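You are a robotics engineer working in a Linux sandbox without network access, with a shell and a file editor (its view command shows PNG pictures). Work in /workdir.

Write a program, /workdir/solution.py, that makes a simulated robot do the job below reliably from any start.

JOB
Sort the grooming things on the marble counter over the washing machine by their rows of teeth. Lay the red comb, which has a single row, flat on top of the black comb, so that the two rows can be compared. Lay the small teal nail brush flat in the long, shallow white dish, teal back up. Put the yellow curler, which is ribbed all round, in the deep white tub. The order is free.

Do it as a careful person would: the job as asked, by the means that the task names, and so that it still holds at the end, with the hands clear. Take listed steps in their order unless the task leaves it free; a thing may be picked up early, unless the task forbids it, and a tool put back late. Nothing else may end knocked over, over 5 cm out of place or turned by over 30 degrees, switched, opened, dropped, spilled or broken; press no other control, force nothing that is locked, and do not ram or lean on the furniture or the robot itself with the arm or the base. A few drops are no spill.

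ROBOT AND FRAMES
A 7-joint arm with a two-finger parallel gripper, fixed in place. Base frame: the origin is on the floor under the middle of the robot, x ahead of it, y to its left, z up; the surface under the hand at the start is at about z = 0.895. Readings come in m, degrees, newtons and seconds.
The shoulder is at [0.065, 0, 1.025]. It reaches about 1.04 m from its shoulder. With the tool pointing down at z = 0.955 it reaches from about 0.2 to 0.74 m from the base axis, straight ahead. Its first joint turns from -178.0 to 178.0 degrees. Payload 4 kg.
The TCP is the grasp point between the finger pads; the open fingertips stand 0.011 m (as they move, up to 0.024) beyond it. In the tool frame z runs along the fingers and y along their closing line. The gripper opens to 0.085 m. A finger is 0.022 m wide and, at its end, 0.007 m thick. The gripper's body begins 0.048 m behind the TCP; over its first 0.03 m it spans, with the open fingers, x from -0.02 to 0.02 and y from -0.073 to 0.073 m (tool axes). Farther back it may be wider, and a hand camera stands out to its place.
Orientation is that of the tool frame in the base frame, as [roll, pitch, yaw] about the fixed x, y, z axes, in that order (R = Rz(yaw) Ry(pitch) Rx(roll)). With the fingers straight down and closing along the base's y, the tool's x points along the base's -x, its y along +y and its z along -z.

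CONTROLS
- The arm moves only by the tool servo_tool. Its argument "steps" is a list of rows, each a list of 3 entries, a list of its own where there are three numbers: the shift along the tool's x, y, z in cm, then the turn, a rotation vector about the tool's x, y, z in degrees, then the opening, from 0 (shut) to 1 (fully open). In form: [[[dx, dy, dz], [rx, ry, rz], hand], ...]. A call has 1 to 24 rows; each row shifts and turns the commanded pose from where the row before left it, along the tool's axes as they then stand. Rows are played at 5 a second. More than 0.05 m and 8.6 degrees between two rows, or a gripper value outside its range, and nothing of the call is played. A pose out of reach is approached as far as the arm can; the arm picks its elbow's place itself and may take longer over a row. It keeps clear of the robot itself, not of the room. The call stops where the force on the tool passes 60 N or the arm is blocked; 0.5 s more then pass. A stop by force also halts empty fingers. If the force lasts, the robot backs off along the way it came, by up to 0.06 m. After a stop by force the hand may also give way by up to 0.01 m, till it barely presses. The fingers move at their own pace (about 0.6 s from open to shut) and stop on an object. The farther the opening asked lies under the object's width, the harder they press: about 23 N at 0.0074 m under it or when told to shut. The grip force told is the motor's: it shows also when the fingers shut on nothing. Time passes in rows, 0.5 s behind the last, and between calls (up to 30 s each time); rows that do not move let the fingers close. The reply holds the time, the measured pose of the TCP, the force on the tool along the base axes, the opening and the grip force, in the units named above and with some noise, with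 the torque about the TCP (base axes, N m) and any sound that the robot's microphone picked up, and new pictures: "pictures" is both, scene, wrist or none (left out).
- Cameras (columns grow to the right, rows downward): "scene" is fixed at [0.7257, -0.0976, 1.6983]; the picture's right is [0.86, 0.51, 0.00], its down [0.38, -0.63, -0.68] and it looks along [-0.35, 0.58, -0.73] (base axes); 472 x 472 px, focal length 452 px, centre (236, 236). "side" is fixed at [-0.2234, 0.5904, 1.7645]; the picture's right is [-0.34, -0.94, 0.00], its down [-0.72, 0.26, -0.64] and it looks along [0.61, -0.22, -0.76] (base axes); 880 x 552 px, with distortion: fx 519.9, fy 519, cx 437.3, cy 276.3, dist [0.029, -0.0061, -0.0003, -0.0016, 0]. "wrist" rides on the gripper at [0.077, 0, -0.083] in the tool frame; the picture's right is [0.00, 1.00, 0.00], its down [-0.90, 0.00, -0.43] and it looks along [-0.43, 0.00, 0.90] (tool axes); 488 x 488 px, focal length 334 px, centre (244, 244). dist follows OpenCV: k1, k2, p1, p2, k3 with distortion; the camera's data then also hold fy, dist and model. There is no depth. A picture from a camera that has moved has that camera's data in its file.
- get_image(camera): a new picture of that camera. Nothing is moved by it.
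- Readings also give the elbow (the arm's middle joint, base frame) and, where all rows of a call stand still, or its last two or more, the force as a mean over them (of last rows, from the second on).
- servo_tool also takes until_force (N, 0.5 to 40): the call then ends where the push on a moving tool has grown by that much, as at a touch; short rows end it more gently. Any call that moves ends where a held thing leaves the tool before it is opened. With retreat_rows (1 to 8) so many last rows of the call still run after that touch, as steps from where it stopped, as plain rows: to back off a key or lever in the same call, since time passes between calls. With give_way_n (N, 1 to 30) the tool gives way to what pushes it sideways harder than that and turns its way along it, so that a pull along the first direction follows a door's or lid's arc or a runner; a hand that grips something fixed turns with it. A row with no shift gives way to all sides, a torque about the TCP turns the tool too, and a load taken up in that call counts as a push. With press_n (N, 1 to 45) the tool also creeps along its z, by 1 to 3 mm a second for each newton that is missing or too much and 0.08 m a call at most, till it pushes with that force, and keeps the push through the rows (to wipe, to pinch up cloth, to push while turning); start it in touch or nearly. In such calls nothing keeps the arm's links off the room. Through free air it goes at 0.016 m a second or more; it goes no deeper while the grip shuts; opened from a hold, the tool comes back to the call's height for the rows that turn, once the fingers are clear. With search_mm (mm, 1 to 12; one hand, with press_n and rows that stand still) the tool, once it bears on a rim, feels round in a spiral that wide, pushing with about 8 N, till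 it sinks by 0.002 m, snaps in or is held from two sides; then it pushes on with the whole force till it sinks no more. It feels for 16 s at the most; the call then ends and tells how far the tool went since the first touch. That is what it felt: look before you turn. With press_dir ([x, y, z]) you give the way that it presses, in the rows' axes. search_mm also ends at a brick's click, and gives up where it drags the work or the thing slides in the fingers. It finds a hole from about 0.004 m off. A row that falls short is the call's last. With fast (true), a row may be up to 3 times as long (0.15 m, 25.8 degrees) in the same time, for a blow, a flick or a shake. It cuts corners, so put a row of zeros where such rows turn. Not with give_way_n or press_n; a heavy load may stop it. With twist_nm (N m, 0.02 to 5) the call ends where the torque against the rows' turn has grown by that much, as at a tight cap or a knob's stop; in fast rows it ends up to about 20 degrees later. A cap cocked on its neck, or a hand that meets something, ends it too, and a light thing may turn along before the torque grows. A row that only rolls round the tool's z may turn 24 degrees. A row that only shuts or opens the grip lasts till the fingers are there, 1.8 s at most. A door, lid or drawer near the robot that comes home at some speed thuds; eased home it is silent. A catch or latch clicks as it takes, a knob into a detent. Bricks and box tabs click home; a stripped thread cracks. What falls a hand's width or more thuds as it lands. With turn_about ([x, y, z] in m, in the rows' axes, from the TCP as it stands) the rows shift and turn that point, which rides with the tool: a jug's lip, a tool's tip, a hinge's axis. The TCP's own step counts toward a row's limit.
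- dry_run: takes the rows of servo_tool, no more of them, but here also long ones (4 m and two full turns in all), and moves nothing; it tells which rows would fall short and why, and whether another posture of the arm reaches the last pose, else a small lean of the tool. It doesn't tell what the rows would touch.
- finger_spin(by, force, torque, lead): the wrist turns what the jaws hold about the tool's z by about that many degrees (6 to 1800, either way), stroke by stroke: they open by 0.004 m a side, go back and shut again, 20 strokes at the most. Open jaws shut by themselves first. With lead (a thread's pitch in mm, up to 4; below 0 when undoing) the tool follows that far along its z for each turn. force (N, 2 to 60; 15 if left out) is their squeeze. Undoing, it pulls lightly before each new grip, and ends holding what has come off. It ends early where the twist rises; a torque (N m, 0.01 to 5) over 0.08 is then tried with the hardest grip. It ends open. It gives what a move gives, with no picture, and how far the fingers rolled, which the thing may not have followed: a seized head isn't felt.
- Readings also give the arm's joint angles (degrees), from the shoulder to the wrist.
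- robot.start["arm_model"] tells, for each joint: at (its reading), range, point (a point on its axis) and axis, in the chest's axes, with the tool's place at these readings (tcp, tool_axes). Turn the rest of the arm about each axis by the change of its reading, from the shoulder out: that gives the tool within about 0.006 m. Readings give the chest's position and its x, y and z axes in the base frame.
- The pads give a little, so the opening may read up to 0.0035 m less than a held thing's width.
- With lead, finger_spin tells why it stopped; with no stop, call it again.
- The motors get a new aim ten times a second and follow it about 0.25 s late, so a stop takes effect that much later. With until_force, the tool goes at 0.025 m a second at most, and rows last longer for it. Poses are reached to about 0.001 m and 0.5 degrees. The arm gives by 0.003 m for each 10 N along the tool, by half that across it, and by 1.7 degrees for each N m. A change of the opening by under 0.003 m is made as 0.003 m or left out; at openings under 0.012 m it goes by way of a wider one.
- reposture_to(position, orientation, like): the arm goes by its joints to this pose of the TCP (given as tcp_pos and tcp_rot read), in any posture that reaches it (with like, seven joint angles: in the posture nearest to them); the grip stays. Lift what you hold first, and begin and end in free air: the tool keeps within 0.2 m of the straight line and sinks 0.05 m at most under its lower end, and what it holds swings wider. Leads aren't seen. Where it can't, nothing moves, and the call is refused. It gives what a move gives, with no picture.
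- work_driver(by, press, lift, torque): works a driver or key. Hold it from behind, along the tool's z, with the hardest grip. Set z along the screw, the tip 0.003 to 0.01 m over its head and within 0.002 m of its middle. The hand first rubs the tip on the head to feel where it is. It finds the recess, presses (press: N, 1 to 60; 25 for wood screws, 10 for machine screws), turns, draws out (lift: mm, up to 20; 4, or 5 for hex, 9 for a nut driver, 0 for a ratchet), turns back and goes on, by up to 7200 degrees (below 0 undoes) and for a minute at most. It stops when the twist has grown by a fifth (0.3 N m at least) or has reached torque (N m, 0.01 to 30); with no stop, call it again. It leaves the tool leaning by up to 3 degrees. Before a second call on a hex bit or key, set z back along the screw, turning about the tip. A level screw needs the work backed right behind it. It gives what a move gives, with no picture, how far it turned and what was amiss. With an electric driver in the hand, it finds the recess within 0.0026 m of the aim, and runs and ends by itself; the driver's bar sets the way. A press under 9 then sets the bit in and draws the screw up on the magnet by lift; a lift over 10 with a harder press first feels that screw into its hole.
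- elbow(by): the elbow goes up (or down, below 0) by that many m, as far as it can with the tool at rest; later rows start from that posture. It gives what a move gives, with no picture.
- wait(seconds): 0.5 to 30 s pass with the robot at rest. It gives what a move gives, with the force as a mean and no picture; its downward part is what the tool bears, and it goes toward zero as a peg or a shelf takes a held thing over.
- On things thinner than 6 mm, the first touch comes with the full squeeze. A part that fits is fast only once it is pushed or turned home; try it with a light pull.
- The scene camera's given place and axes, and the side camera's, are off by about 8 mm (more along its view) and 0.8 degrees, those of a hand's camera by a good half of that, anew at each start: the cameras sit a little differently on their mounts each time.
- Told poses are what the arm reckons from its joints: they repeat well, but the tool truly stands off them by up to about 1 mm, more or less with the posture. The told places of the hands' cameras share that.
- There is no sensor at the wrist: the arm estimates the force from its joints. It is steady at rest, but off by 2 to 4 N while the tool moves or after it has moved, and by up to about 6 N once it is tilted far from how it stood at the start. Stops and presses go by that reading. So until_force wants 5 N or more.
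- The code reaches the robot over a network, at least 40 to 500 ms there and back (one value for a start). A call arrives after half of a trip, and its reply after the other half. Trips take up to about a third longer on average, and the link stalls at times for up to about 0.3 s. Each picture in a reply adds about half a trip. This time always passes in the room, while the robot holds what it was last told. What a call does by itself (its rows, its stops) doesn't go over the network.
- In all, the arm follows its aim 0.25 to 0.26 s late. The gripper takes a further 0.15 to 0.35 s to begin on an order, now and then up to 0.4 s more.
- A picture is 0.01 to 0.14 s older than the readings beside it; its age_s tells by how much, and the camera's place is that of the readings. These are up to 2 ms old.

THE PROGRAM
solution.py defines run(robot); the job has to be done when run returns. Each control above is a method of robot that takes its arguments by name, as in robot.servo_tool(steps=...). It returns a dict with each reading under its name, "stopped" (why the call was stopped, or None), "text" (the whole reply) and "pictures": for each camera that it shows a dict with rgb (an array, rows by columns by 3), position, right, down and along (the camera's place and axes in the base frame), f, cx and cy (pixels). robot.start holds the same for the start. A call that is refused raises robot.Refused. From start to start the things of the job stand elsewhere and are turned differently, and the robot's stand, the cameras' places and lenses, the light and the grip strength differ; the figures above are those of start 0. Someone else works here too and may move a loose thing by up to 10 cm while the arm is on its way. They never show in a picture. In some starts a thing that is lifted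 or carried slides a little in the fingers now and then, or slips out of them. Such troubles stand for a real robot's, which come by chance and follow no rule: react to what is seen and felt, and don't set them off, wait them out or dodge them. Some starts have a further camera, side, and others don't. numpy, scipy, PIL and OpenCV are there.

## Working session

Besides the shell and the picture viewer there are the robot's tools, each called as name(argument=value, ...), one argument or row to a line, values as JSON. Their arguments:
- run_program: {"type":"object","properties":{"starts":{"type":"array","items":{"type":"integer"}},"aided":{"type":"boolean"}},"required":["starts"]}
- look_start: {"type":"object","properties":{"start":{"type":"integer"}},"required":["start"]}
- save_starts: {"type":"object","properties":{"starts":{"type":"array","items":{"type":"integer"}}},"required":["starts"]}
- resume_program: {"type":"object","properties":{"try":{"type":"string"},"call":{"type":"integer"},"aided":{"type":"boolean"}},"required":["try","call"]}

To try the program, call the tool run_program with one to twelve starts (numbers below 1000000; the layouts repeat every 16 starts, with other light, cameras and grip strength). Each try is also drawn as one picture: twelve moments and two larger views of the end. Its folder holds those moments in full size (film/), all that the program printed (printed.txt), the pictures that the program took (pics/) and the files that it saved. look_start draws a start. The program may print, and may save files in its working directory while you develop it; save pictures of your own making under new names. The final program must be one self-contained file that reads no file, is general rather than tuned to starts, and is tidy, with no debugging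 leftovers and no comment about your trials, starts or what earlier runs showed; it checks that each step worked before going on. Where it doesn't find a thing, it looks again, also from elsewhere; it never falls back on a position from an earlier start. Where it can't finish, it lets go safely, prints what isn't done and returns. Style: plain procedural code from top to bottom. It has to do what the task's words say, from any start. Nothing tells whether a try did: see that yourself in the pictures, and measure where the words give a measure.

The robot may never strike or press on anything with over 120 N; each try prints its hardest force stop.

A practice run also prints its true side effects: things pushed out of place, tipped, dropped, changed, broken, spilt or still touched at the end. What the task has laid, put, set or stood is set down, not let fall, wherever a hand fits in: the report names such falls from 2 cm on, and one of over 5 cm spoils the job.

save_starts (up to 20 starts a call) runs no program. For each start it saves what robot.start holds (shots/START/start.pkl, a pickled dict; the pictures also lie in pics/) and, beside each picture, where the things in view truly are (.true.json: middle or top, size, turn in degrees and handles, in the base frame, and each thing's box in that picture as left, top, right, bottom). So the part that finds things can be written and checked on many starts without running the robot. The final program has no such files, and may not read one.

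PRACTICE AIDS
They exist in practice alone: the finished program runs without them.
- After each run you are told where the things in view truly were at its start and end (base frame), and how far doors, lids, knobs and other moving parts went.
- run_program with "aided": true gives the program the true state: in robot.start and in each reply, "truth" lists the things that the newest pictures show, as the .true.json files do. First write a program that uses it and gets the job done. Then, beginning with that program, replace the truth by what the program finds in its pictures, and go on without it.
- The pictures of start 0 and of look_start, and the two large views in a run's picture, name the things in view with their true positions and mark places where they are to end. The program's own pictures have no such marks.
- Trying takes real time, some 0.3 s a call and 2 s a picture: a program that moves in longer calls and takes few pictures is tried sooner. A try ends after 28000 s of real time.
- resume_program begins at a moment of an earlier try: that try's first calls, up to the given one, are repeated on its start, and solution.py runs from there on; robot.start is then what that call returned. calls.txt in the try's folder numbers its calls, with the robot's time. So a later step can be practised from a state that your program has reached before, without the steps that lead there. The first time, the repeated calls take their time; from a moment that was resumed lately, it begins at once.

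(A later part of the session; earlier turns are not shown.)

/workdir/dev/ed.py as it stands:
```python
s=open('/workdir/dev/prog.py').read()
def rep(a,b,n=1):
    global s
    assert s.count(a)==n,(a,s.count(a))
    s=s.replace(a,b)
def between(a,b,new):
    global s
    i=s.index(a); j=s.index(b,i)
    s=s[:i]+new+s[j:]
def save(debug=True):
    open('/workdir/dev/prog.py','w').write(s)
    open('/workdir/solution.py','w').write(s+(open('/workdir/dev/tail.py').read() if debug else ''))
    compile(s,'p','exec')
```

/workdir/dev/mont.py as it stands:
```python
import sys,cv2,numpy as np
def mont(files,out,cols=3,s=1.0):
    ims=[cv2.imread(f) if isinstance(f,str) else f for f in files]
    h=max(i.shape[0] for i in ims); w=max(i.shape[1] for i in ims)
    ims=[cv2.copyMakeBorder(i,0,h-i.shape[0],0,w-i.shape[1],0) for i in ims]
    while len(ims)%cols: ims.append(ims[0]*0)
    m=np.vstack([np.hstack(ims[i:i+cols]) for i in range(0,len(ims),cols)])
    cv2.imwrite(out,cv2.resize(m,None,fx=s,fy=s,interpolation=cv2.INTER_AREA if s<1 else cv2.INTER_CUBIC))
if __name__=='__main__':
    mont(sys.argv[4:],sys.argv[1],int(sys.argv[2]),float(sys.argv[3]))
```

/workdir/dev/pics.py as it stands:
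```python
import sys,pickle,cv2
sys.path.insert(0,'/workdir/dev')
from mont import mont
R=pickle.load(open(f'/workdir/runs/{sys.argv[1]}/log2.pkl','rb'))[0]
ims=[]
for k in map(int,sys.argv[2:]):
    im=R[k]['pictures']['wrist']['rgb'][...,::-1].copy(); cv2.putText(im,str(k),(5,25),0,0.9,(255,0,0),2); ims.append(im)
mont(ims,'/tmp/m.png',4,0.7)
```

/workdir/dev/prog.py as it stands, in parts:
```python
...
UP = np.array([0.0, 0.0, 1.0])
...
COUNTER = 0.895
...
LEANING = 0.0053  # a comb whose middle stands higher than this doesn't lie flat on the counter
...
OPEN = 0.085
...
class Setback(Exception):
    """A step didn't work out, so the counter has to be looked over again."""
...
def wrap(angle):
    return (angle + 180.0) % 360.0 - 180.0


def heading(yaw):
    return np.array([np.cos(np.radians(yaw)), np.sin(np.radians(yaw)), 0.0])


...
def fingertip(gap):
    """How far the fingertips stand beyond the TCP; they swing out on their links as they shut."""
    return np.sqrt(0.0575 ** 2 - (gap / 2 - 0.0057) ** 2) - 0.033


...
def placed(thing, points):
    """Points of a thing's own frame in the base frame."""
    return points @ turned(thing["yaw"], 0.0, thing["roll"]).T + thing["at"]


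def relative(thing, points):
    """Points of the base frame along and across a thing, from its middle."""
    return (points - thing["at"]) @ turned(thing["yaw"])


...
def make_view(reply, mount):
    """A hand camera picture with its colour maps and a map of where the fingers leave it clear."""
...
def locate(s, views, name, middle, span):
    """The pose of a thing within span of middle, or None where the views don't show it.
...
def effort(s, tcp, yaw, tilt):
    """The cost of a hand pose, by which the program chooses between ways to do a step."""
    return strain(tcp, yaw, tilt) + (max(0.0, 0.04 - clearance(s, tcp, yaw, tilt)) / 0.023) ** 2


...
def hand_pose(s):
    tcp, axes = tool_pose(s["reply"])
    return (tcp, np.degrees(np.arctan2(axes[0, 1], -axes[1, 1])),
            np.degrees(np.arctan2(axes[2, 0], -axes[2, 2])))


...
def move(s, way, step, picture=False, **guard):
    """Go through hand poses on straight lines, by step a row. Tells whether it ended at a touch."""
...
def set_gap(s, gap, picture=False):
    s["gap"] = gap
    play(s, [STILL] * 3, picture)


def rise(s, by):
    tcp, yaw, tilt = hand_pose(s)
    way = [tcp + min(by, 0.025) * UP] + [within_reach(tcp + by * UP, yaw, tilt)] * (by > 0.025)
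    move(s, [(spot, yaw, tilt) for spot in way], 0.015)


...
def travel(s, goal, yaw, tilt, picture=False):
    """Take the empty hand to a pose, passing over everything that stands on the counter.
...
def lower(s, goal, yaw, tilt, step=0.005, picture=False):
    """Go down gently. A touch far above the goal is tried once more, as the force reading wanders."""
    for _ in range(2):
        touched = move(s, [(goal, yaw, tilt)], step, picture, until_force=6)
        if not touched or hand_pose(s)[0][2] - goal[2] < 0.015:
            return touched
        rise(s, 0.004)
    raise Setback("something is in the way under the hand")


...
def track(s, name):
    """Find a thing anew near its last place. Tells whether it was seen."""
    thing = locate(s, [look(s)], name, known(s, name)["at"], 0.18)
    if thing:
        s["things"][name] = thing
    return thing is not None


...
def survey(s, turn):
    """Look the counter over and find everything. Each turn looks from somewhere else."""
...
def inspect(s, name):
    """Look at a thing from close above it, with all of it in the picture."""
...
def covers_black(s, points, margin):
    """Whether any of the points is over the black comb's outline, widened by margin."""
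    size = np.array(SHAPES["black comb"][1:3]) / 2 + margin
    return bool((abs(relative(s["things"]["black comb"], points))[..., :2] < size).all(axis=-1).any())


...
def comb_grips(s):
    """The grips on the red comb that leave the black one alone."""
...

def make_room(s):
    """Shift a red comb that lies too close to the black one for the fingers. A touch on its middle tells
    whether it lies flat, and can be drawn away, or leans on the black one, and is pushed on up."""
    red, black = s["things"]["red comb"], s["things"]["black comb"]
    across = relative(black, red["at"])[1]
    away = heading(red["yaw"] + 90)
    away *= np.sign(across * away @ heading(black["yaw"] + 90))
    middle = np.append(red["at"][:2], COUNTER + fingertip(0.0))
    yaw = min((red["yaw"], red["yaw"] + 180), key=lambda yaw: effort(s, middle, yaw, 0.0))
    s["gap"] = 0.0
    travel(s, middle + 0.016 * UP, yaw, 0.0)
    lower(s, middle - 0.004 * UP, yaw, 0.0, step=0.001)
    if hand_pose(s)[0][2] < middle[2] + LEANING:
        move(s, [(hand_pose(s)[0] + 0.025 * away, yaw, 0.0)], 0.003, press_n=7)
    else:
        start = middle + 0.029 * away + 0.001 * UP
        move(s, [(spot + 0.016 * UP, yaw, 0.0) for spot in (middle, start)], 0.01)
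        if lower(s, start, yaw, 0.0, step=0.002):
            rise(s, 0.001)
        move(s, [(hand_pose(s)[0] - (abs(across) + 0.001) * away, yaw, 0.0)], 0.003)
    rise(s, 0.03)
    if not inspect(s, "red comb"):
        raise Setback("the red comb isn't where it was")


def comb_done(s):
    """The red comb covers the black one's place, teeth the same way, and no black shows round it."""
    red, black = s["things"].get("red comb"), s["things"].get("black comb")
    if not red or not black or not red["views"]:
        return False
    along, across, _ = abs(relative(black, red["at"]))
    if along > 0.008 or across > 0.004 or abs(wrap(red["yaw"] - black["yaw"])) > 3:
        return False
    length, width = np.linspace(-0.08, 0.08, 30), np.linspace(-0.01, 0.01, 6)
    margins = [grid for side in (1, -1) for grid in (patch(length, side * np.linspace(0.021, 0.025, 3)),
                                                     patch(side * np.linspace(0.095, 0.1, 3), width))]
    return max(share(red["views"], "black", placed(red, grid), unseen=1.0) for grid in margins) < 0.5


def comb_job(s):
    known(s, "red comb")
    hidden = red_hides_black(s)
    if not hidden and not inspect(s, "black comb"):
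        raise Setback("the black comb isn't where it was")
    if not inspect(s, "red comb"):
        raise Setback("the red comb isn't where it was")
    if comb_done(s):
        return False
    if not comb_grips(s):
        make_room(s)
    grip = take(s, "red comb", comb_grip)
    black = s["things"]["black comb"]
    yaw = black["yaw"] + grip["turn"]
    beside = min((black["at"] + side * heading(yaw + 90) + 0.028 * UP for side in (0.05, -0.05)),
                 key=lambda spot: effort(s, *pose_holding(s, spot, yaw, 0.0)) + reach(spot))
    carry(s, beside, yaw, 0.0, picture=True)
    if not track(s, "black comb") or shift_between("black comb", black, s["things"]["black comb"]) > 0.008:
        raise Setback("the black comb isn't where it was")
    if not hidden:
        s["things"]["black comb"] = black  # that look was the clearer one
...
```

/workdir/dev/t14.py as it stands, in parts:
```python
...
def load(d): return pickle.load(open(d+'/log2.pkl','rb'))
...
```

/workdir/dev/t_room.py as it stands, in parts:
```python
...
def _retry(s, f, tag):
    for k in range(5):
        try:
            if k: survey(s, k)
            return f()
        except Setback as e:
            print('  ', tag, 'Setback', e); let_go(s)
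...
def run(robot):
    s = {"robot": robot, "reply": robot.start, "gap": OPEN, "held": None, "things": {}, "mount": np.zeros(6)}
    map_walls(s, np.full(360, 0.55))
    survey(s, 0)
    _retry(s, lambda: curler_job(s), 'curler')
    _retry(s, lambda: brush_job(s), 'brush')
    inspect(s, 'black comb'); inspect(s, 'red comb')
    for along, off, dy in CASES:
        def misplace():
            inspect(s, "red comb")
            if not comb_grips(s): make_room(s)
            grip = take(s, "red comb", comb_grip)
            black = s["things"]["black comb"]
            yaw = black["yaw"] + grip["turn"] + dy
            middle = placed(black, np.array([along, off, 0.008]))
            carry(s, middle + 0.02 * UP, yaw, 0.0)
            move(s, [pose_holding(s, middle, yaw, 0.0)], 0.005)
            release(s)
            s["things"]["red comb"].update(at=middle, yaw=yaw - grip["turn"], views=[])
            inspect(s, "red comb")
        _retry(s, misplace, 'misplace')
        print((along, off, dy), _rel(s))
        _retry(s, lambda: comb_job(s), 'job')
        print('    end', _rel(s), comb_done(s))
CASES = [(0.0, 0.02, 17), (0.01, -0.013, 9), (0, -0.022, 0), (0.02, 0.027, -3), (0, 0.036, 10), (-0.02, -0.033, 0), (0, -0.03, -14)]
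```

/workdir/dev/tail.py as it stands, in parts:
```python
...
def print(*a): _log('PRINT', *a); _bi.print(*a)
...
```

```bash
cd /workdir; cat > dev/t_black.py <<'E'
import sys,pickle,numpy as np,importlib.util
sys.path.insert(0,'/workdir/dev')
import prog as P
for run in sys.argv[1:]:
    R,mount,free=pickle.load(open(f'/workdir/runs/{run}/log2.pkl','rb'))
    b0=None; out=[]
    for k,r in enumerate(R):
        T=r.get('truth',[]); T=T.get('things',[]) if isinstance(T,dict) else T
        C=sorted([t for t in T if t['name']=='comb'],key=lambda t:t['centre'][2])
        if 'inspect' not in r['tag'] or len(C)<2 or C[1]['centre'][2]<0.8985 or C[1]['centre'][2]>0.905: continue
        b={'at':np.array(C[0]['centre']),'yaw':C[0]['yaw'],'roll':0,'views':[1]}
        q=P.relative(b,np.array(C[1]['centre']))*1000; da=(C[1]['yaw']-C[0]['yaw']+90)%180-90
        rng=np.random.default_rng(k)
        s={'things':{'black comb':dict(b,at=b['at']+np.append(rng.normal(0,0.003,2),0))},'free':free}
        th=P.locate(s,[P.make_view(r,mount)],'black comb',b['at'],0.18)
        e=None if th is None else np.round(np.append(P.relative(b,th['at'])[:2]*1000,[P.wrap(th['yaw']-b['yaw']),th['match'],th['sight']]),1)
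        out.append((abs(q[1]),f"{run} {k} red {q[0]:.0f},{q[1]:.0f},{da:.0f} -> {e}"))
    seen=set()
    for a,l in sorted(out):
        key=l.split('red')[1].split('->')[0]
        if key not in seen and a>3: print(l)
        seen.add(key)
E
python dev/t_black.py 026_start16 026_start6 025_start67; python dev/pics.py 026_start21 10 11 12 102 105 106 108 110
```

```text
026_start16 32 red 4,5,18 -> [3.2 0.1 0.6 0.3 0.6]
026_start16 171 red 1,-8,-15 -> None
026_start16 142 red 3,11,8 -> [ 2.4 -0.8  0.4  0.4  0.6]
026_start16 94 red 7,-13,1 -> [  1.3  -0.5 180.    0.8   0.5]
026_start16 44 red 11,-14,9 -> [   2.3   -0.8 -179.8    0.7    0.5]
026_start16 83 red 5,-15,-1 -> [   2.4   -0.  -179.8    0.8    0.5]
026_start16 60 red 1,-16,0 -> [   1.5    0.3 -180.     0.9    0.5]
026_start16 108 red 21,17,0 -> [ 2.1 -0.9  0.   0.5  0.6]
026_start16 72 red 2,-19,0 -> [  1.5  -0.2 179.6   0.9   0.5]
026_start16 30 red 2,20,17 -> [ 4.9 -0.5  0.5  0.4  0.5]
026_start16 71 red 2,-23,-1 -> [  1.9  -0.8 179.6   0.8   0.6]
026_start16 58 red 1,-25,1 -> [   1.4   -0.7 -180.     0.8    0.5]
026_start16 169 red -3,-29,-14 -> [1.  0.1 0.1 0.8 0.7]
026_start16 106 red 23,31,-4 -> [ 2.5 -0.8 -0.1  0.6  0.7]
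026_start16 140 red -2,35,9 -> [ 2.1  0.5 -0.4  0.5  0.9]
026_start6 30 red 3,7,16 -> [-1.4 -0.1 -0.4  0.8  0.4]
026_start6 178 red 2,-11,-13 -> [  -1.    -0.6 -179.9    0.8    0.4]
026_start6 150 red 2,11,7 -> [-1.6  0.2 -0.3  0.7  0.4]
026_start6 44 red 9,-12,7 -> [ -0.8  -0.2 179.6   0.8   0.5]
026_start6 42 red 9,-16,8 -> [ -0.7  -0.3 179.4   0.7   0.5]
026_start6 58 red -0,-18,0 -> [ 0.000e+00 -1.000e-01 -1.799e+02  8.000e-01  5.000e-01]
026_start6 28 red -1,21,17 -> [-1.6 -0.6 -0.5  0.7  0.5]
026_start6 56 red -1,-21,0 -> [ -0.8  -0.3 179.4   0.8   0.5]
026_start6 70 red -2,-23,0 -> [ -2.3  -0.3 179.5   0.9   0.5]
026_start6 104 red 22,24,0 -> [-1.   0.1  0.1  0.7  0.6]
026_start6 102 red 22,26,-1 -> [-1.3 -0.3  0.2  0.7  0.6]
026_start6 69 red -1,-26,1 -> [  -1.    -0.3 -179.9    0.8    0.6]
026_start6 116 red 23,27,0 -> [ 0.3  0.6 -0.2  0.7  0.6]
026_start6 176 red -1,-32,-13 -> [-1.4 -0.6 -0.7  0.8  0.7]
026_start6 115 red 23,32,-2 -> [-0.3  0.4 -0.2  0.7  0.6]
026_start6 148 red -2,37,9 -> [-1.   0.2 -0.3  0.7  0.8]
025_start67 32 red -0,4,8 -> [-1.   0.7  0.1  0.5  0.3]
025_start67 110 red -10,-4,-50 -> [-1.   0.9 -0.5  0.7  0.8]
025_start67 58 red 1,-9,-16 -> [ -0.6   1.  179.5   0.7   0.4]
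025_start67 71 red 0,11,0 -> [-0.1  0.4 -0.1  0.6  0.5]
025_start67 122 red -1,-13,-8 -> [   0.2    1.  -179.5    0.6    0.5]
025_start67 85 red 1,-26,10 -> [-0.2  1.   0.1  0.7  0.6]
```

View /tmp/m.png

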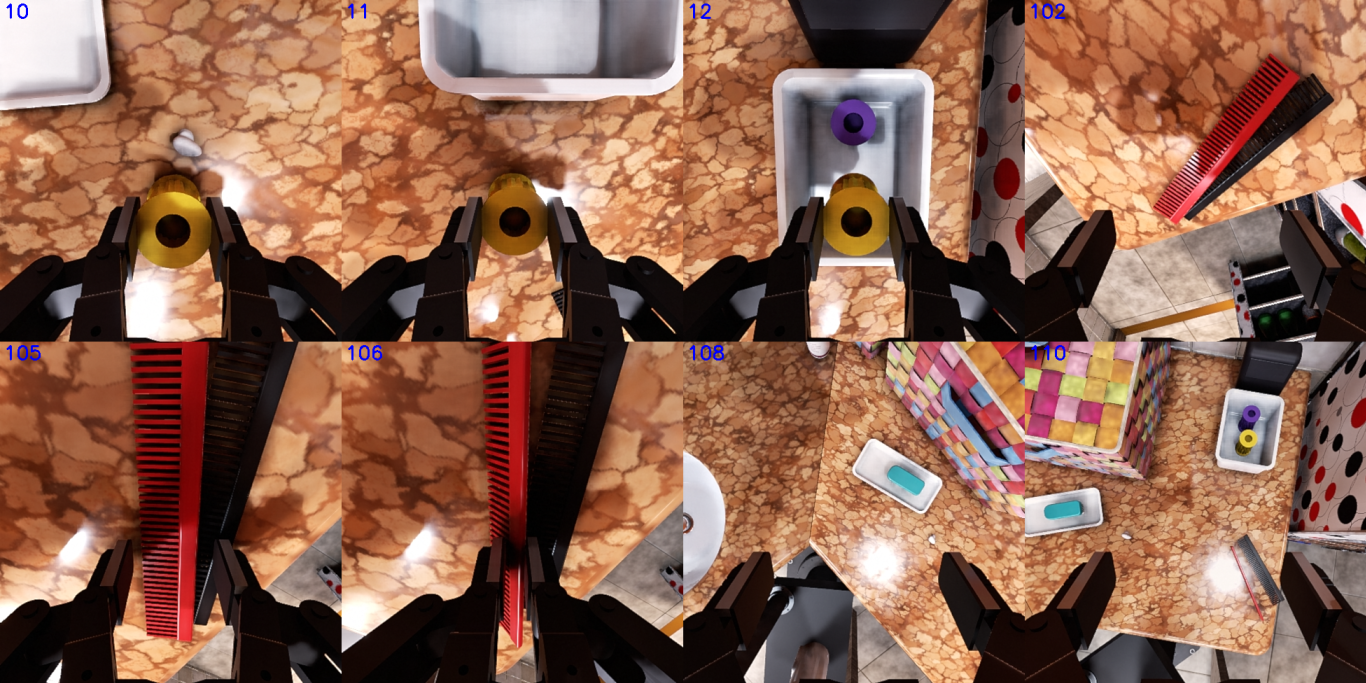

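```bash
cd /workdir; sed -i 's/if key not in seen and a>3: print(l)/if key not in seen and a<=7: print(l)/' dev/t_black.py; python dev/t_black.py 026_start16 026_start6 025_start67 025_start22 025_start92 026_start21 | awk '{$1="";print}' | cut -c1-70 | column -c 200
```

```text
bash: column: command not found
```

```bash
cd /workdir; python dev/t_black.py 026_start16 026_start6 025_start67 025_start22 025_start92 026_start21 > /tmp/o.txt; grep -c None /tmp/o.txt; grep -v None /tmp/o.txt
```

```text
31
026_start16 177 red -1,0,-1 -> [ 3.4  2.3 -1.1  0.3  0.3]
026_start16 46 red 9,-3,9 -> [ 1.300e+00  1.000e-01 -1.796e+02  7.000e-01  3.000e-01]
026_start16 32 red 4,5,18 -> [3.2 0.1 0.6 0.3 0.6]
025_start67 19 red 21,0,0 -> [-1.2  2.1  1.2  0.5  0.3]
025_start67 45 red 5,-1,25 -> [-1.   1.4 -0.5  0.7  0.5]
025_start67 32 red -0,4,8 -> [-1.   0.7  0.1  0.5  0.3]
025_start67 110 red -10,-4,-50 -> [-1.   0.9 -0.5  0.7  0.8]
025_start22 30 red 18,1,1 -> [-2.9  6.7  5.1  0.3  0.4]
025_start22 56 red 5,-1,24 -> [ 0.2  1.8 -0.4  0.8  0.5]
025_start22 43 red -1,3,8 -> [-1.7  1.1  0.   0.7  0.2]
025_start22 107 red 1,-3,1 -> [ 3.6  1.5 -0.3  0.7  0.3]
025_start22 126 red -9,-3,-50 -> [ 0.1  1.2 -0.1  0.8  0.7]
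025_start92 172 red 8,3,25 -> [-0.5  0.7 -0.   0.6  0.5]
025_start92 159 red -0,3,8 -> [-1.8 -0.1 -0.3  0.3  0.3]
025_start92 211 red -11,-6,-51 -> [-1.7  0.1 -0.3  0.7  0.7]
```

```bash
cd /workdir/dev; python - <<'E'
from ed import *
between('def make_room(s):','def comb_done(s):','''def push_up(s, yaw):
    """Close the fingers round both combs by steps, with their tips just over the counter. One backs the
    black comb while the other pushes the red one up onto it."""
    black = s["things"]["black comb"]
    along, across, _ = relative(black, s["things"]["red comb"]["at"])
    gaps = np.linspace(min(abs(across) + 0.041, OPEN), 0.033, 2 + int(abs(across) / 0.005))
    spots = [placed(black, np.array([along, np.sign(across) * (gap / 2 - 0.018), fingertip(gap) - 0.0015]))
             for gap in gaps]
    s["gap"] = gaps[0]
    move(s, [(spots[0] + 0.025 * UP, yaw, 0.0)], 0.005)
    if lower(s, spots[0], yaw, 0.0, step=0.002) and hand_pose(s)[0][2] > spots[0][2] + 0.002:
        raise Setback("there is no room for the fingers beside the combs")
    for gap, spot in zip(gaps[1:], spots[1:]):
        s["gap"] = gap
        move(s, [(spot, yaw, 0.0)], 0.005)
    set_gap(s, 0.04)


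def make_room(s):
    """Shift a red comb that lies too close to the black one for the fingers. A touch on its middle tells
    whether it leans on the black one, and is pushed on up, or lies flat, and can be drawn away."""
    red, black = s["things"]["red comb"], s["things"]["black comb"]
    middle = np.append(red["at"][:2], COUNTER + fingertip(0.0))
    yaw = min((black["yaw"], black["yaw"] + 180), key=lambda yaw: effort(s, middle, yaw, 0.0))
    s["gap"] = 0.0
    travel(s, middle + 0.016 * UP, yaw, 0.0)
    lower(s, middle - 0.004 * UP, yaw, 0.0, step=0.001)
    if hand_pose(s)[0][2] > middle[2] + LEANING:
        rise(s, 0.02)
        push_up(s, yaw)
    else:
        away = heading(black["yaw"] + np.copysign(90, relative(black, red["at"])[1]))
        move(s, [(hand_pose(s)[0] + 0.025 * away, yaw, 0.0)], 0.003, press_n=7)
    rise(s, 0.03)
    if not inspect(s, "red comb"):
        raise Setback("the red comb isn't where it was")


''')
rep('''    if comb_done(s):
        return False
    if not comb_grips(s):
''','''    if comb_done(s):
        return False
    if hidden and not covers_black(s, s["things"]["red comb"]["at"], -0.007):
        track(s, "black comb")  # enough of it shows to tell whether it was bumped
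    if not comb_grips(s):
''')
rep('''    """Go down gently. A touch far above the goal is tried once more, as the force reading wanders."""
    for _ in range(2):
        touched = move(s, [(goal, yaw, tilt)], step, picture, until_force=6)
        if not touched or hand_pose(s)[0][2] - goal[2] < 0.015:
''','''    """Go down gently. A touch far above the goal is tried once more, as the force reading wanders.
    A held thing that touches early twice may have slid down in the fingers."""
    for leeway in (0.015, 0.03 if s["held"] else 0.015):
        touched = move(s, [(goal, yaw, tilt)], step, picture, until_force=6)
        if not touched or hand_pose(s)[0][2] - goal[2] < leeway:
''')
save(debug=False)
t=open('t_room.py').read()
t=t.replace('''            if k: survey(s, k)
            return f()''','''            if k: survey(s, k)
            return f()''').replace('''        _retry(s, misplace, 'misplace')
''','''        if 'red comb' not in s['things']: return
        _retry(s, misplace, 'misplace')
''').replace("(0, -0.03, -14)]","(0, -0.03, -14), (0.01, 0.018, 2), (0.03, -0.026, 3)]")
open('t_room.py','w').write(t)
E
cd ..; cat dev/prog.py dev/t_room.py dev/tail.py > solution.py; python -c "compile(open('/workdir/solution.py').read(),'s','exec')"
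```

```text
(no output)
```

run_program(
  starts=[16,21,6],
  aided=true,
)

```text
start 16: the program ran to its end; ended at 1260 s after 512 calls; force stops 0; side effects: none; picture: runs/027_start16/film.png
truly, at the start (base frame, m): comb middle [0.35, 0.389, 0.897], turned 120.0 degrees; comb middle [0.546, 0.252, 0.897], turned 12.0 degrees; bench nail brush middle [0.239, 0.488, 0.911], turned 125.0 degrees; wax disc dish top [0.181, 0.639, 0.899], turned -45.0 degrees; hair curler middle [0.38, 0.26, 0.925], turned -91.0 degrees; white plastic tub top [0.689, 0.499, 0.899], turned -45.0 degrees; cotton wool ball middle [0.39, 0.424, 0.902]; washing machine programme dial middle [0.34, 0.19, 0.757], turned to 0.0 degrees (shut 0.0, open 270.0)
truly, at the end (base frame, m): comb middle [0.551, 0.236, 0.901], turned 11.0 degrees; comb middle [0.55, 0.238, 0.897], turned 10.0 degrees; bench nail brush middle [0.2, 0.62, 0.915], turned -45.0 degrees; wax disc dish top [0.181, 0.639, 0.899], turned -45.0 degrees; hair curler middle [0.68, 0.488, 0.929], turned -57.0 degrees; white plastic tub top [0.689, 0.5, 0.899], turned -45.0 degrees; cotton wool ball middle [0.39, 0.424, 0.902]; washing machine programme dial middle [0.34, 0.19, 0.757], turned to 0.0 degrees (shut 0.0, open 270.0); white plastic tub middle [0.689, 0.5, 0.934], turned -45.0 degrees; hair curler middle [0.717, 0.528, 0.929], turned -45.0 degrees; manicure case middle [0.784, 0.581, 0.971], turned -45.0 degrees
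truly, parts that move: washing machine programme dial turns from 0 (shut) to 270 (open) degrees: 0 at the start, 0 to 0 on the way, 0 at the end; right woven basket lid turns from 0 (shut) to 92 (open) degrees: -0 at the start, -0 to -0 on the way, -0 at the end; towel radiator return valve turns from 0 (shut) to 180 (open) degrees: 180 at the start, 180 to 180 on the way, 180 at the end; washing machine door turns from 0 (shut) to 125 (open) degrees: 0 at the start, 0 to 0 on the way, 0 at the end; dotted shoe rack clear flap turns from 0 (shut) to 170 (open) degrees: -0 at the start, -0 to -0 on the way, -0 at the end
(0.0, 0.02, 17) [red 1,20,z3,16deg black moved 0,0deg]
    room [red 1,20,z3,16deg black moved 0,0deg] -> [red 1,-0,z4,-1deg black moved 1,0deg]
    end [red 2,-2,z4,0deg black moved 0,-1deg] True
(0.01, -0.013, 9) [red 11,-11,z4,9deg black moved 2,0deg]
    room [red 11,-11,z4,9deg black moved 0,0deg] -> [red 12,-0,z4,4deg black moved 0,0deg]
   job Setback the black comb isn't where it was
    end [red 1,-0,z4,0deg black moved 2,0deg] True
(0, -0.022, 0) [red 1,-23,z3,2deg black moved 0,0deg]
    room [red 1,-23,z3,2deg black moved 0,0deg] -> [red 1,1,z4,0deg black moved 1,0deg]
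   job Setback the black comb isn't where it was
    end [red 1,-1,z4,0deg black moved 1,0deg] True
(0.02, 0.027, -3) [red 24,27,z2,2deg black moved 1,0deg]
    room [red 24,27,z2,2deg black moved 0,0deg] -> [red 26,1,z4,0deg black moved 2,0deg]
    end [red 5,-2,z4,0deg black moved 1,0deg] True
(0, 0.036, 10) [red -1,37,z2,9deg black moved 2,0deg]
    room [red -1,37,z2,9deg black moved 0,0deg] -> [red -0,-1,z4,-1deg black moved 2,0deg]
    end [red 1,-1,z4,-1deg black moved 0,0deg] True
(-0.02, -0.033, 0) [red -20,-33,z0,-1deg black moved 1,0deg]
    room [red -20,-33,z0,-1deg black moved 0,0deg] -> [red -20,-53,z0,-1deg black moved 0,0deg]
    end [red -0,-1,z4,-1deg black moved 0,0deg] True
(0, -0.03, -14) [red -4,-30,z3,-14deg black moved 1,0deg]
    room [red -4,-30,z3,-14deg black moved 0,0deg] -> [red -5,-0,z4,-2deg black moved 1,0deg]
    end [red -2,0,z4,0deg black moved 1,0deg] True
(0.01, 0.018, 2) [red 9,25,z3,4deg black moved 0,0deg]
    room [red 9,25,z3,4deg black moved 0,0deg] -> [red 9,1,z4,0deg black moved 2,0deg]
    end [red 2,-1,z4,1deg black moved 0,0deg] True
(0.03, -0.026, 3) [red 28,-27,z2,0deg black moved 1,0deg]
    room [red 28,-27,z2,0deg black moved 0,0deg] -> [red 29,-0,z4,1deg black moved 1,-1deg]
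    end [red 1,-2,z4,1deg black moved 0,0deg] True

start 21: the program ran to its end; ended at 1805 s after 826 calls; force stops 0; side effects: none; picture: runs/027_start21/film.png
truly, at the start (base frame, m): comb middle [0.345, 0.194, 0.897], turned -159.0 degrees; comb middle [0.499, 0.189, 0.897], turned -110.0 degrees; bench nail brush middle [0.111, 0.432, 0.911], turned 159.0 degrees; wax disc dish top [0.227, 0.552, 0.899], turned 155.0 degrees; hair curler middle [0.291, 0.393, 0.925], turned -43.0 degrees; white plastic tub top [0.668, 0.449, 0.899], turned -45.0 degrees; wax disc dish middle [0.227, 0.552, 0.901], turned 155.0 degrees; cotton wool ball middle [0.319, 0.424, 0.902]; washing machine power key middle [0.076, 0.389, 0.768], slid to -0.0 (shut 0.0, open 0.004); washing machine half load key middle [0.104, 0.361, 0.768], slid to -0.0 (shut 0.0, open 0.004); washing machine soap drawer middle [0.016, 0.55, 0.777], slid to 0.0 (shut 0.0, open 0.15)
truly, at the end (base frame, m): comb middle [0.508, 0.188, 0.901], turned -112.0 degrees; comb middle [0.507, 0.19, 0.897], turned -112.0 degrees; bench nail brush middle [0.227, 0.551, 0.915], turned 154.0 degrees; wax disc dish top [0.227, 0.552, 0.899], turned 155.0 degrees; hair curler middle [0.659, 0.439, 0.929], turned -59.0 degrees; white plastic tub top [0.668, 0.449, 0.899], turned -45.0 degrees; cotton wool ball middle [0.319, 0.424, 0.902]; washing machine programme dial middle [0.269, 0.19, 0.757], turned to 0.0 degrees (shut 0.0, open 270.0); white plastic tub middle [0.668, 0.449, 0.934], turned -45.0 degrees; hair curler middle [0.696, 0.478, 0.929], turned -45.0 degrees; right trainer middle [0.863, 0.22, 1.1], turned 134.0 degrees; dotted shoe rack clear flap middle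 [0.867, -0.034, 1.016], turned to -0.0 degrees (shut 0.0, open 170.0)
truly, parts that move: washing machine power key slides from 0 (shut) to 4 (open) mm: -0 at the start, -0 to -0 on the way, -0 at the end; washing machine half load key slides from 0 (shut) to 4 (open) mm: -0 at the start, -0 to -0 on the way, -0 at the end; washing machine soap drawer slides from 0 (shut) to 150 (open) mm: 0 at the start, 0 to 0 on the way, 0 at the end; washing machine programme dial turns from 0 (shut) to 270 (open) degrees: 0 at the start, 0 to 0 on the way, 0 at the end; right woven basket lid turns from 0 (shut) to 92 (open) degrees: -0 at the start, -0 to -0 on the way, -0 at the end; towel radiator return valve turns from 0 (shut) to 180 (open) degrees: 180 at the start, 180 to 180 on the way, 180 at the end; washing machine door turns from 0 (shut) to 125 (open) degrees: 0 at the start, 0 to 0 on the way, 0 at the end; dotted shoe rack clear flap turns from 0 (shut) to 170 (open) degrees: -0 at the start, -0 to -0 on the way, -0 at the end
(0.0, 0.02, 17) [red -3,20,z3,18deg black moved 0,0deg]
    room [red -3,20,z3,18deg black moved 0,0deg] -> [red 4,0,z4,0deg black moved 1,0deg]
    end [red 0,0,z4,0deg black moved 1,0deg] True
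(0.01, -0.013, 9) [red 10,-12,z4,9deg black moved 0,0deg]
    room [red 10,-12,z4,9deg black moved 0,0deg] -> [red 9,2,z4,3deg black moved 1,0deg]
   job Setback the black comb isn't where it was
Setback: the red comb slipped out of the fingers
    end [red 2,1,z4,-1deg black moved 0,0deg] True
(0, -0.022, 0) [red 1,-23,z3,-2deg black moved 0,0deg]
    room [red 1,-23,z3,-2deg black moved 0,0deg] -> [red 1,-3,z4,0deg black moved 4,0deg]
   job Setback the black comb isn't where it was
Setback: the red comb slipped out of the fingers
   job Setback the red comb slipped out of the fingers
   job Setback the red comb slipped out of the fingers
    end [red 2,1,z4,0deg black moved 1,0deg] True
(0.02, 0.027, -3) [red 23,31,z2,-3deg black moved 0,0deg]
   job Setback the arm fell short of its aim
   job Setback the black comb isn't where it was
    end [red 2,-0,z4,0deg black moved 4,-4deg] True
(0, 0.036, 10) [red 2,35,z2,7deg black moved 0,0deg]
    room [red 2,35,z2,7deg black moved 0,0deg] -> [red 3,1,z4,0deg black moved 2,0deg]
   job Setback the red comb slipped out of the fingers
    room [red 3,-27,z3,-15deg black moved 0,1deg] -> [red 3,1,z4,-7deg black moved 1,0deg]
    end [red 1,1,z4,0deg black moved 0,0deg] True
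(-0.02, -0.033, 0) [red -21,-32,z0,-1deg black moved 0,0deg]
    room [red -21,-32,z0,-1deg black moved 0,0deg] -> [red -21,-52,z0,-1deg black moved 0,0deg]
    end [red -2,1,z4,-1deg black moved 0,0deg] True
(0, -0.03, -14) [red -0,-33,z3,-12deg black moved 3,0deg]
    room [red -0,-33,z3,-12deg black moved 0,0deg] -> [red 1,-1,z4,-3deg black moved 1,0deg]
    end [red 1,1,z4,0deg black moved 0,0deg] True
(0.01, 0.018, 2) [red 11,23,z3,2deg black moved 0,0deg]
    room [red 11,23,z3,2deg black moved 0,0deg] -> [red 11,3,z4,-1deg black moved 2,1deg]
   job Setback the red comb slipped out of the fingers
    end [red -1,2,z4,0deg black moved 0,0deg] True
(0.03, -0.026, 3) [red 31,-24,z3,1deg black moved 0,0deg]
   job Setback the arm fell short of its aim
   job Setback the black comb isn't where it was
    end [red 1,2,z4,0deg black moved 7,0deg] True

start 6: the program ran to its end; ended at 1229 s after 555 calls; force stops 0; side effects: none; picture: runs/027_start6/film.png
truly, at the start (base frame, m): comb middle [0.342, 0.244, 0.897], turned -53.0 degrees; comb middle [0.559, 0.297, 0.897], turned -69.0 degrees; bench nail brush middle [0.182, 0.431, 0.911], turned -31.0 degrees; wax disc dish top [0.238, 0.521, 0.899], turned 151.0 degrees; hair curler middle [0.44, 0.13, 0.925], turned -103.0 degrees; white plastic tub top [0.727, 0.405, 0.899], turned -45.0 degrees; wax disc dish middle [0.238, 0.521, 0.901], turned 151.0 degrees; cotton wool ball middle [0.355, 0.459, 0.902]; washing machine half load key middle [0.139, 0.396, 0.768], slid to -0.0 (shut 0.0, open 0.004); washing machine power key middle [0.111, 0.425, 0.768], slid to -0.0 (shut 0.0, open 0.004)
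truly, at the end (base frame, m): comb middle [0.56, 0.3, 0.901], turned -69.0 degrees; comb middle [0.561, 0.299, 0.897], turned -69.0 degrees; bench nail brush middle [0.24, 0.524, 0.915], turned -30.0 degrees; wax disc dish top [0.238, 0.521, 0.899], turned 151.0 degrees; hair curler middle [0.718, 0.395, 0.929], turned -37.0 degrees; white plastic tub top [0.727, 0.405, 0.899], turned -45.0 degrees; white plastic tub middle [0.727, 0.405, 0.934], turned -45.0 degrees; hair curler middle [0.756, 0.434, 0.929], turned -45.0 degrees; cotton wool ball middle [0.355, 0.459, 0.902]; manicure case middle [0.823, 0.487, 0.971], turned -45.0 degrees; right trainer middle [0.899, 0.255, 1.1], turned 134.0 degrees; washing machine programme dial middle [0.304, 0.225, 0.757], turned to 0.0 degrees (shut 0.0, open 270.0); wax disc dish middle [0.238, 0.521, 0.901], turned 151.0 degrees; white sock basket middle [0.959, 0.196, 0.92], turned -45.0 degrees
truly, parts that move: washing machine half load key slides from 0 (shut) to 4 (open) mm: -0 at the start, -0 to -0 on the way, -0 at the end; washing machine power key slides from 0 (shut) to 4 (open) mm: -0 at the start, -0 to -0 on the way, -0 at the end; washing machine programme dial turns from 0 (shut) to 270 (open) degrees: 0 at the start, 0 to 0 on the way, 0 at the end; right woven basket lid turns from 0 (shut) to 92 (open) degrees: -0 at the start, -0 to -0 on the way, -0 at the end; towel radiator return valve turns from 0 (shut) to 180 (open) degrees: 180 at the start, 180 to 180 on the way, 180 at the end; dotted shoe rack clear flap turns from 0 (shut) to 170 (open) degrees: -0 at the start, -0 to -0 on the way, -0 at the end; washing machine soap drawer slides from 0 (shut) to 150 (open) mm: 0 at the start, 0 to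 0 on the way, 0 at the end; washing machine door turns from 0 (shut) to 125 (open) degrees: 0 at the start, 0 to 0 on the way, 0 at the end
(0.0, 0.02, 17) [red -1,21,z3,17deg black moved 0,0deg]
    room [red -1,21,z3,17deg black moved 0,0deg] -> [red -1,-1,z4,6deg black moved 1,0deg]
    end [red -2,-2,z4,-1deg black moved 1,0deg] True
(0.01, -0.013, 9) [red 8,-16,z4,7deg black moved 0,0deg]
    room [red 8,-16,z4,7deg black moved 0,0deg] -> [red 8,1,z4,0deg black moved 0,0deg]
   job Setback the black comb isn't where it was
    end [red 8,1,z4,-1deg black moved 0,0deg] True
(0, -0.022, 0) [red 1,-23,z3,1deg black moved 0,0deg]
    room [red 1,-23,z3,1deg black moved 0,0deg] -> [red 1,-1,z4,0deg black moved 3,-1deg]
   job Setback the black comb isn't where it was
    end [red 0,0,z4,0deg black moved 1,0deg] True
(0.02, 0.027, -3) [red 22,26,z2,1deg black moved 0,0deg]
    room [red 22,26,z2,1deg black moved 0,0deg] -> [red 22,3,z4,0deg black moved 2,0deg]
    end [red 0,0,z4,1deg black moved 0,0deg] True
(0, 0.036, 10) [red -0,37,z2,10deg black moved 0,0deg]
   job Setback the arm fell short of its aim
    end [red -1,8,z4,0deg black moved 9,3deg] True
(-0.02, -0.033, 0) [red -21,-25,z3,-1deg black moved 0,0deg]
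   job Setback the arm fell short of its aim
   job Setback the black comb isn't where it was
    end [red -3,-1,z4,-1deg black moved 5,0deg] True
(0, -0.03, -14) [red -2,-30,z3,-13deg black moved 0,0deg]
    room [red -2,-30,z3,-13deg black moved 0,0deg] -> [red 0,1,z4,-5deg black moved 1,-1deg]
    end [red 1,-1,z4,0deg black moved 1,0deg] True
(0.01, 0.018, 2) [red 7,19,z3,2deg black moved 0,0deg]
    room [red 7,19,z3,2deg black moved 0,0deg] -> [red 7,1,z4,0deg black moved 2,0deg]
    end [red -2,-0,z4,0deg black moved 0,0deg] True
(0.03, -0.026, 3) [red 27,-28,z2,-2deg black moved 0,0deg]
    room [red 27,-28,z2,-2deg black moved 0,0deg] -> [red 27,-10,z4,1deg black moved 7,-1deg]
    end [red -1,-1,z4,0deg black moved 0,0deg] True
```

```bash
cd /workdir; f(){ grep -v "survey\|-> tub\|-> dish\|-> purple\|-> curler\|-> brush\|elbow" | sed 's/J\[[^]]*\]//; s/_retry>//; s/<lambda>>//; s/comb_job>//; s/make_room>make_room/room/' | cut -c1-130; }; T=runs/027_start6/trace.txt; for n in $(grep -n "job Setback the arm fell" $T | cut -d: -f1); do sed -n "$((n-17)),$((n+3))p" $T | f; echo; done;  T=runs/027_start21/trace.txt; for n in $(grep -n "job Setback the arm fell" $T | cut -d: -f1); do sed -n "$((n-11)),$((n+2))p" $T | f; echo; done; for r in 16 6; do grep "black comb\|PRINT (" runs/027_start$r/trace.txt | cut -c1-80 | head -24; done
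```

```text
    -> red comb [0.5935 0.3122] yaw-60.4 roll0 m0.82 s1.00 0.3s
    -> black comb [0.5585 0.2978] yaw-69.8 roll0 m0.76 s0.81 0.3s
t672 room>travel n21 [0.5932 0.3123 0.9348] rel80 tilt-0 gap0.0000  F[-0.5, -0.2, 0.3]  
t675 room>lower n21 [0.5935 0.3126 0.9252] rel80 tilt-0 gap0.0000  F[0.1, -1.9, 2.4]  stopped in row 14: the force on the tool cha
t676 room>rise n3 [0.5934 0.3125 0.9448] rel80 tilt-0 gap0.0000  F[0.0, -0.9, -1.3]  
t678 room>push_up n5 [0.5781 0.306  0.9347] rel79 tilt0 gap0.0792  F[-0.1, -0.9, 0.7]  
t681 room>push_up>lower n14 [0.5786 0.3063 0.9079] rel79 tilt0 gap0.0792  F[-0.8, -0.7, 1.7]  
t683 room>push_up n2 [0.5753 0.3055 0.9108] rel80 tilt0 gap0.0731  F[0.2, -0.3, -0.2]  
t684 room>push_up n2 [0.5734 0.3046 0.9142] rel79 tilt-0 gap0.0676  F[1.9, -1.2, 1.9]  
t686 room>push_up n2 [0.5696 0.3037 0.916 ] rel79 tilt-0 gap0.0623  F[0.7, -0.5, 4.1]  
t687 room>push_up n2 [0.5678 0.3029 0.9178] rel79 tilt0 gap0.0571  F[1.1, -1.1, 7.3]  
t689 room>push_up n2 [0.5656 0.3018 0.9189] rel80 tilt-0 gap0.0513  F[1.6, 0.7, 10.3]  
t690 room>push_up n2 [0.5632 0.301  0.9195] rel79 tilt-0 gap0.0461  F[3.3, 0.5, 13.4]  
t691 room>push_up n2 [0.56   0.2996 0.9202] rel79 tilt-0 gap0.0409  F[5.4, 1.0, 14.3]  
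t692 room>push_up n2 [0.5558 0.2984 0.9203] rel79 tilt0 gap0.0357  F[4.6, 0.0, 15.8]  
t695 room>push_up>set_gap n3 [0.556  0.2983 0.9216] rel79 tilt0 gap0.0400  F[0.9, -0.6, -0.2]  
t696 room>rise n4 [0.5525 0.297  0.9385] rel79 tilt0 gap0.0400  F[-0.2, -1.8, -0.7]  
PRINT    job Setback the arm fell short of its aim
t698 let_go>release>set_gap n3 [0.5525 0.297  0.9385] rel79 tilt0 gap0.0481  F[-0.2, -1.7, -0.4]  
t700 let_go>release>rise n7 [0.5527 0.2972 1.0179] rel79 tilt0 gap0.0481  F[0.0, -1.7, -0.5]  

    -> red comb [0.5193 0.3046] yaw-68.0 roll0 m0.81 s1.00 0.3s
PRINT (-0.02, -0.033, 0) [red -21,-25,z3,-1deg black moved 0,0deg]
t773 inspect>travel n4 [0.519  0.3045 1.0091] rel60 tilt-0 gap0.0853  F[-0.1, -0.4, 0.2] PIC111 
    -> red comb [0.5191 0.3045] yaw-68.0 roll0 m0.78 s1.00 0.4s
    -> black comb [0.5493 0.2956] yaw112.7 roll0 m0.78 s0.56 0.3s
t776 room>travel n8 [0.5194 0.3044 0.9345] rel79 tilt0 gap0.0000  F[-1.0, -0.5, -0.4]  
t779 room>lower n21 [0.5191 0.3051 0.9258] rel79 tilt0 gap0.0000  F[-0.1, -0.4, 0.4]  stopped in row 15: the force on the tool cha
t780 room>rise n3 [0.5189 0.3047 0.9454] rel79 tilt0 gap0.0000  F[-0.4, -0.4, -0.5]  
t782 room>push_up n4 [0.5288 0.3079 0.938 ] rel79 tilt-0 gap0.0661  F[-0.7, -1.0, 0.9]  
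t785 room>push_up>lower n14 [0.5285 0.3081 0.9138] rel79 tilt-0 gap0.0661  F[0.1, -0.8, 0.9]  
t786 room>push_up n2 [0.5314 0.3094 0.9148] rel79 tilt-0 gap0.0589  F[-0.6, -1.0, 0.1]  
t788 room>push_up n2 [0.533  0.3108 0.9176] rel79 tilt-0 gap0.0531  F[-2.1, 0.1, 2.3]  
t789 room>push_up n2 [0.5375 0.3126 0.9194] rel79 tilt0 gap0.0467  F[-3.2, -0.9, 5.9]  
t791 room>push_up n2 [0.5403 0.3135 0.92  ] rel80 tilt-0 gap0.0409  F[-3.5, 0.2, 9.8]  
t792 room>push_up n2 [0.5443 0.3148 0.9203] rel80 tilt0 gap0.0345  F[-2.4, -0.3, 9.9]  
t795 room>push_up>set_gap n3 [0.5442 0.3148 0.9216] rel80 tilt0 gap0.0400  F[-0.5, -0.5, 0.3]  
t796 room>rise n4 [0.5433 0.314  0.9435] rel80 tilt-0 gap0.0400  F[0.7, -0.5, -0.6]  
PRINT    job Setback the arm fell short of its aim
t798 let_go>release>set_gap n3 [0.5433 0.314  0.9435] rel80 tilt-0 gap0.0481  F[0.8, -0.7, -0.7]  
t800 let_go>release>rise n7 [0.5434 0.3139 1.0233] rel80 tilt0 gap0.0481  F[0.4, -0.2, -0.9]  

t875 room>push_up n5 [0.5134 0.1625 0.9356] rel50 tilt-0 gap0.0732  F[-0.2, 0.5, 3.0]  
t878 room>push_up>lower n14 [0.5134 0.1624 0.9107] rel50 tilt0 gap0.0732  F[-0.6, 0.7, 2.9]  
t880 room>push_up n2 [0.5115 0.1632 0.9127] rel50 tilt0 gap0.0673  F[0.5, 1.8, 2.2]  
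t881 room>push_up n2 [0.5095 0.1638 0.9161] rel50 tilt0 gap0.0611  F[1.2, -0.4, 4.5]  
t883 room>push_up n2 [0.5068 0.1657 0.9183] rel49 tilt0 gap0.0561  F[2.5, -1.2, 8.2]  
t884 room>push_up n2 [0.505  0.1662 0.9193] rel49 tilt0 gap0.0508  F[2.3, -1.2, 12.4]  
t885 room>push_up n2 [0.5015 0.1675 0.9199] rel49 tilt-0 gap0.0459  F[4.5, -0.4, 15.8]  
t886 room>push_up n2 [0.4991 0.1679 0.9207] rel49 tilt0 gap0.0403  F[5.9, 0.1, 19.2]  
t887 room>push_up n2 [0.4973 0.1686 0.9215] rel49 tilt0 gap0.0353  F[7.4, -1.9, 23.6]  
t890 room>push_up>set_gap n3 [0.4969 0.1689 0.9223] rel49 tilt0 gap0.0403  F[0.3, 0.3, 1.2]  
t891 room>rise n4 [0.4909 0.1689 0.9381] rel49 tilt-1 gap0.0403  F[0.3, 1.4, 1.2]  
PRINT    job Setback the arm fell short of its aim
t893 let_go>release>set_gap n3 [0.4909 0.1689 0.9381] rel49 tilt-1 gap0.0484  F[0.3, 1.4, 1.3]  
t895 let_go>release>rise n7 [0.4909 0.1683 1.0179] rel49 tilt-1 gap0.0484  F[-0.7, 2.1, 3.3]  

t1628 room>lower n21 [0.4676 0.1718 0.9261] rel45 tilt0 gap0.0000  F[-0.5, 0.1, 4.6]  stopped in row 14: the force on the tool cha
t1629 room>rise n3 [0.4672 0.1714 0.9457] rel45 tilt0 gap0.0000  F[-0.1, -0.3, 0.1]  
t1630 room>push_up n4 [0.4772 0.1686 0.9386] rel45 tilt-0 gap0.0651  F[-1.2, 0.2, 2.0]  
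t1634 room>push_up>lower n14 [0.4772 0.1687 0.9141] rel46 tilt0 gap0.0651  F[0.5, 1.3, 2.5]  
t1635 room>push_up n2 [0.4797 0.1672 0.9149] rel46 tilt-0 gap0.0583  F[-0.3, 1.1, 1.5]  
t1636 room>push_up n2 [0.4818 0.1669 0.9178] rel46 tilt-0 gap0.0527  F[-1.8, 0.7, 4.3]  
t1638 room>push_up n2 [0.4851 0.1655 0.9201] rel47 tilt0 gap0.0465  F[-2.9, 0.6, 8.2]  
t1639 room>push_up n2 [0.4886 0.1645 0.921 ] rel47 tilt0 gap0.0400  F[-4.6, 2.2, 13.7]  
t1640 room>push_up n2 [0.4917 0.1631 0.9214] rel47 tilt0 gap0.0344  F[-3.5, 1.9, 18.5]  
t1643 room>push_up>set_gap n3 [0.4918 0.163  0.9222] rel47 tilt0 gap0.0400  F[-0.2, 0.0, 2.0]  
t1644 room>rise n4 [0.4913 0.1603 0.9422] rel47 tilt-0 gap0.0400  F[0.2, 0.6, 0.9]  
PRINT    job Setback the arm fell short of its aim
t1646 let_go>release>set_gap n3 [0.4913 0.1603 0.9422] rel47 tilt-0 gap0.0484  F[0.2, 0.5, 0.9]  
t1648 let_go>release>rise n7 [0.4918 0.1608 1.0223] rel47 tilt-0 gap0.0484  F[0.1, -0.1, 0.7]  

    -> black comb [0.5476 0.2508] yaw11.7 roll0 m0.49 s3.81 1.9s
    -> black comb [0.5488 0.2523] yaw12.2 roll0 m0.71 s0.98 0.3s
PRINT (0.0, 0.02, 17) [red 1,20,z3,16deg black moved 0,0deg]
    -> black comb [0.5498 0.2524] yaw12.4 roll0 m0.43 s0.54 0.4s
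    -> black comb [0.5492 0.2506] yaw11.2 roll0 m0.54 s0.70 0.4s
PRINT (0.01, -0.013, 9) [red 11,-11,z4,9deg black moved 2,0deg]
    -> black comb [0.5484 0.2495] yaw-168.4 roll0 m0.79 s0.48 0.3s
    -> black comb [0.5478 0.2473] yaw11.3 roll0 m0.57 s0.70 0.4s
PRINT    job Setback the black comb isn't where it was
    -> black comb [0.5499 0.2471] yaw11.5 roll0 m0.52 s0.71 0.4s
PRINT (0, -0.022, 0) [red 1,-23,z3,2deg black moved 0,0deg]
    -> black comb [0.549  0.2465] yaw-168.6 roll0 m0.86 s0.55 0.3s
    -> black comb [0.5497 0.2484] yaw10.9 roll0 m0.52 s0.70 0.4s
PRINT    job Setback the black comb isn't where it was
PRINT (0.02, 0.027, -3) [red 24,27,z2,2deg black moved 1,0deg]
    -> black comb [0.5498 0.2476] yaw11.0 roll0 m0.42 s0.59 0.4s
    -> black comb [0.5501 0.2463] yaw10.9 roll0 m0.46 s0.68 0.3s
PRINT (0, 0.036, 10) [red -1,37,z2,9deg black moved 2,0deg]
    -> black comb [0.5507 0.2452] yaw10.8 roll0 m0.51 s0.83 0.4s
    -> black comb [0.5513 0.2425] yaw10.7 roll0 m0.45 s0.68 0.4s
PRINT (-0.02, -0.033, 0) [red -20,-33,z0,-1deg black moved 1,0deg]
    -> black comb [0.5504 0.2418] yaw10.6 roll0 m0.80 s0.67 0.3s
    -> black comb [0.549  0.2418] yaw10.7 roll0 m0.66 s0.49 0.3s
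PRINT (0, -0.03, -14) [red -4,-30,z3,-14deg black moved 1,0deg]
    -> black comb [0.5575 0.297 ] yaw-69.5 roll0 m0.59 s4.30 1.8s
    -> black comb [0.5582 0.2984] yaw-69.4 roll0 m0.83 s1.00 0.3s
PRINT (0.0, 0.02, 17) [red -1,21,z3,17deg black moved 0,0deg]
    -> black comb [0.5578 0.2989] yaw-69.6 roll0 m0.74 s0.52 0.4s
    -> black comb [0.5571 0.2976] yaw-69.8 roll0 m0.83 s0.58 0.4s
PRINT (0.01, -0.013, 9) [red 8,-16,z4,7deg black moved 0,0deg]
    -> black comb [0.5583 0.2975] yaw110.3 roll0 m0.77 s0.52 0.3s
    -> black comb [0.5581 0.2974] yaw-69.4 roll0 m0.73 s0.73 0.4s
PRINT    job Setback the black comb isn't where it was
PRINT (0, -0.022, 0) [red 1,-23,z3,1deg black moved 0,0deg]
    -> black comb [0.5589 0.2988] yaw110.5 roll0 m0.81 s0.53 0.3s
    -> black comb [0.5601 0.2971] yaw-69.7 roll0 m0.74 s0.74 0.4s
PRINT    job Setback the black comb isn't where it was
PRINT (0.02, 0.027, -3) [red 22,26,z2,1deg black moved 0,0deg]
    -> black comb [0.5608 0.2973] yaw-69.6 roll0 m0.53 s0.46 0.4s
    -> black comb [0.5583 0.2977] yaw-70.0 roll0 m0.82 s0.59 0.4s
PRINT (0, 0.036, 10) [red -0,37,z2,10deg black moved 0,0deg]
    -> black comb [0.5585 0.2978] yaw-69.8 roll0 m0.76 s0.81 0.3s
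PRINT (-0.02, -0.033, 0) [red -21,-25,z3,-1deg black moved 0,0deg]
    -> black comb [0.5493 0.2956] yaw112.7 roll0 m0.78 s0.56 0.3s
    -> black comb [0.5545 0.2972] yaw-68.2 roll0 m0.77 s0.71 0.3s
PRINT    job Setback the black comb isn't where it was
    -> black comb [0.5537 0.2977] yaw-67.7 roll0 m0.78 s0.55 0.3s
PRINT (0, -0.03, -14) [red -2,-30,z3,-13deg black moved 0,0deg]
```

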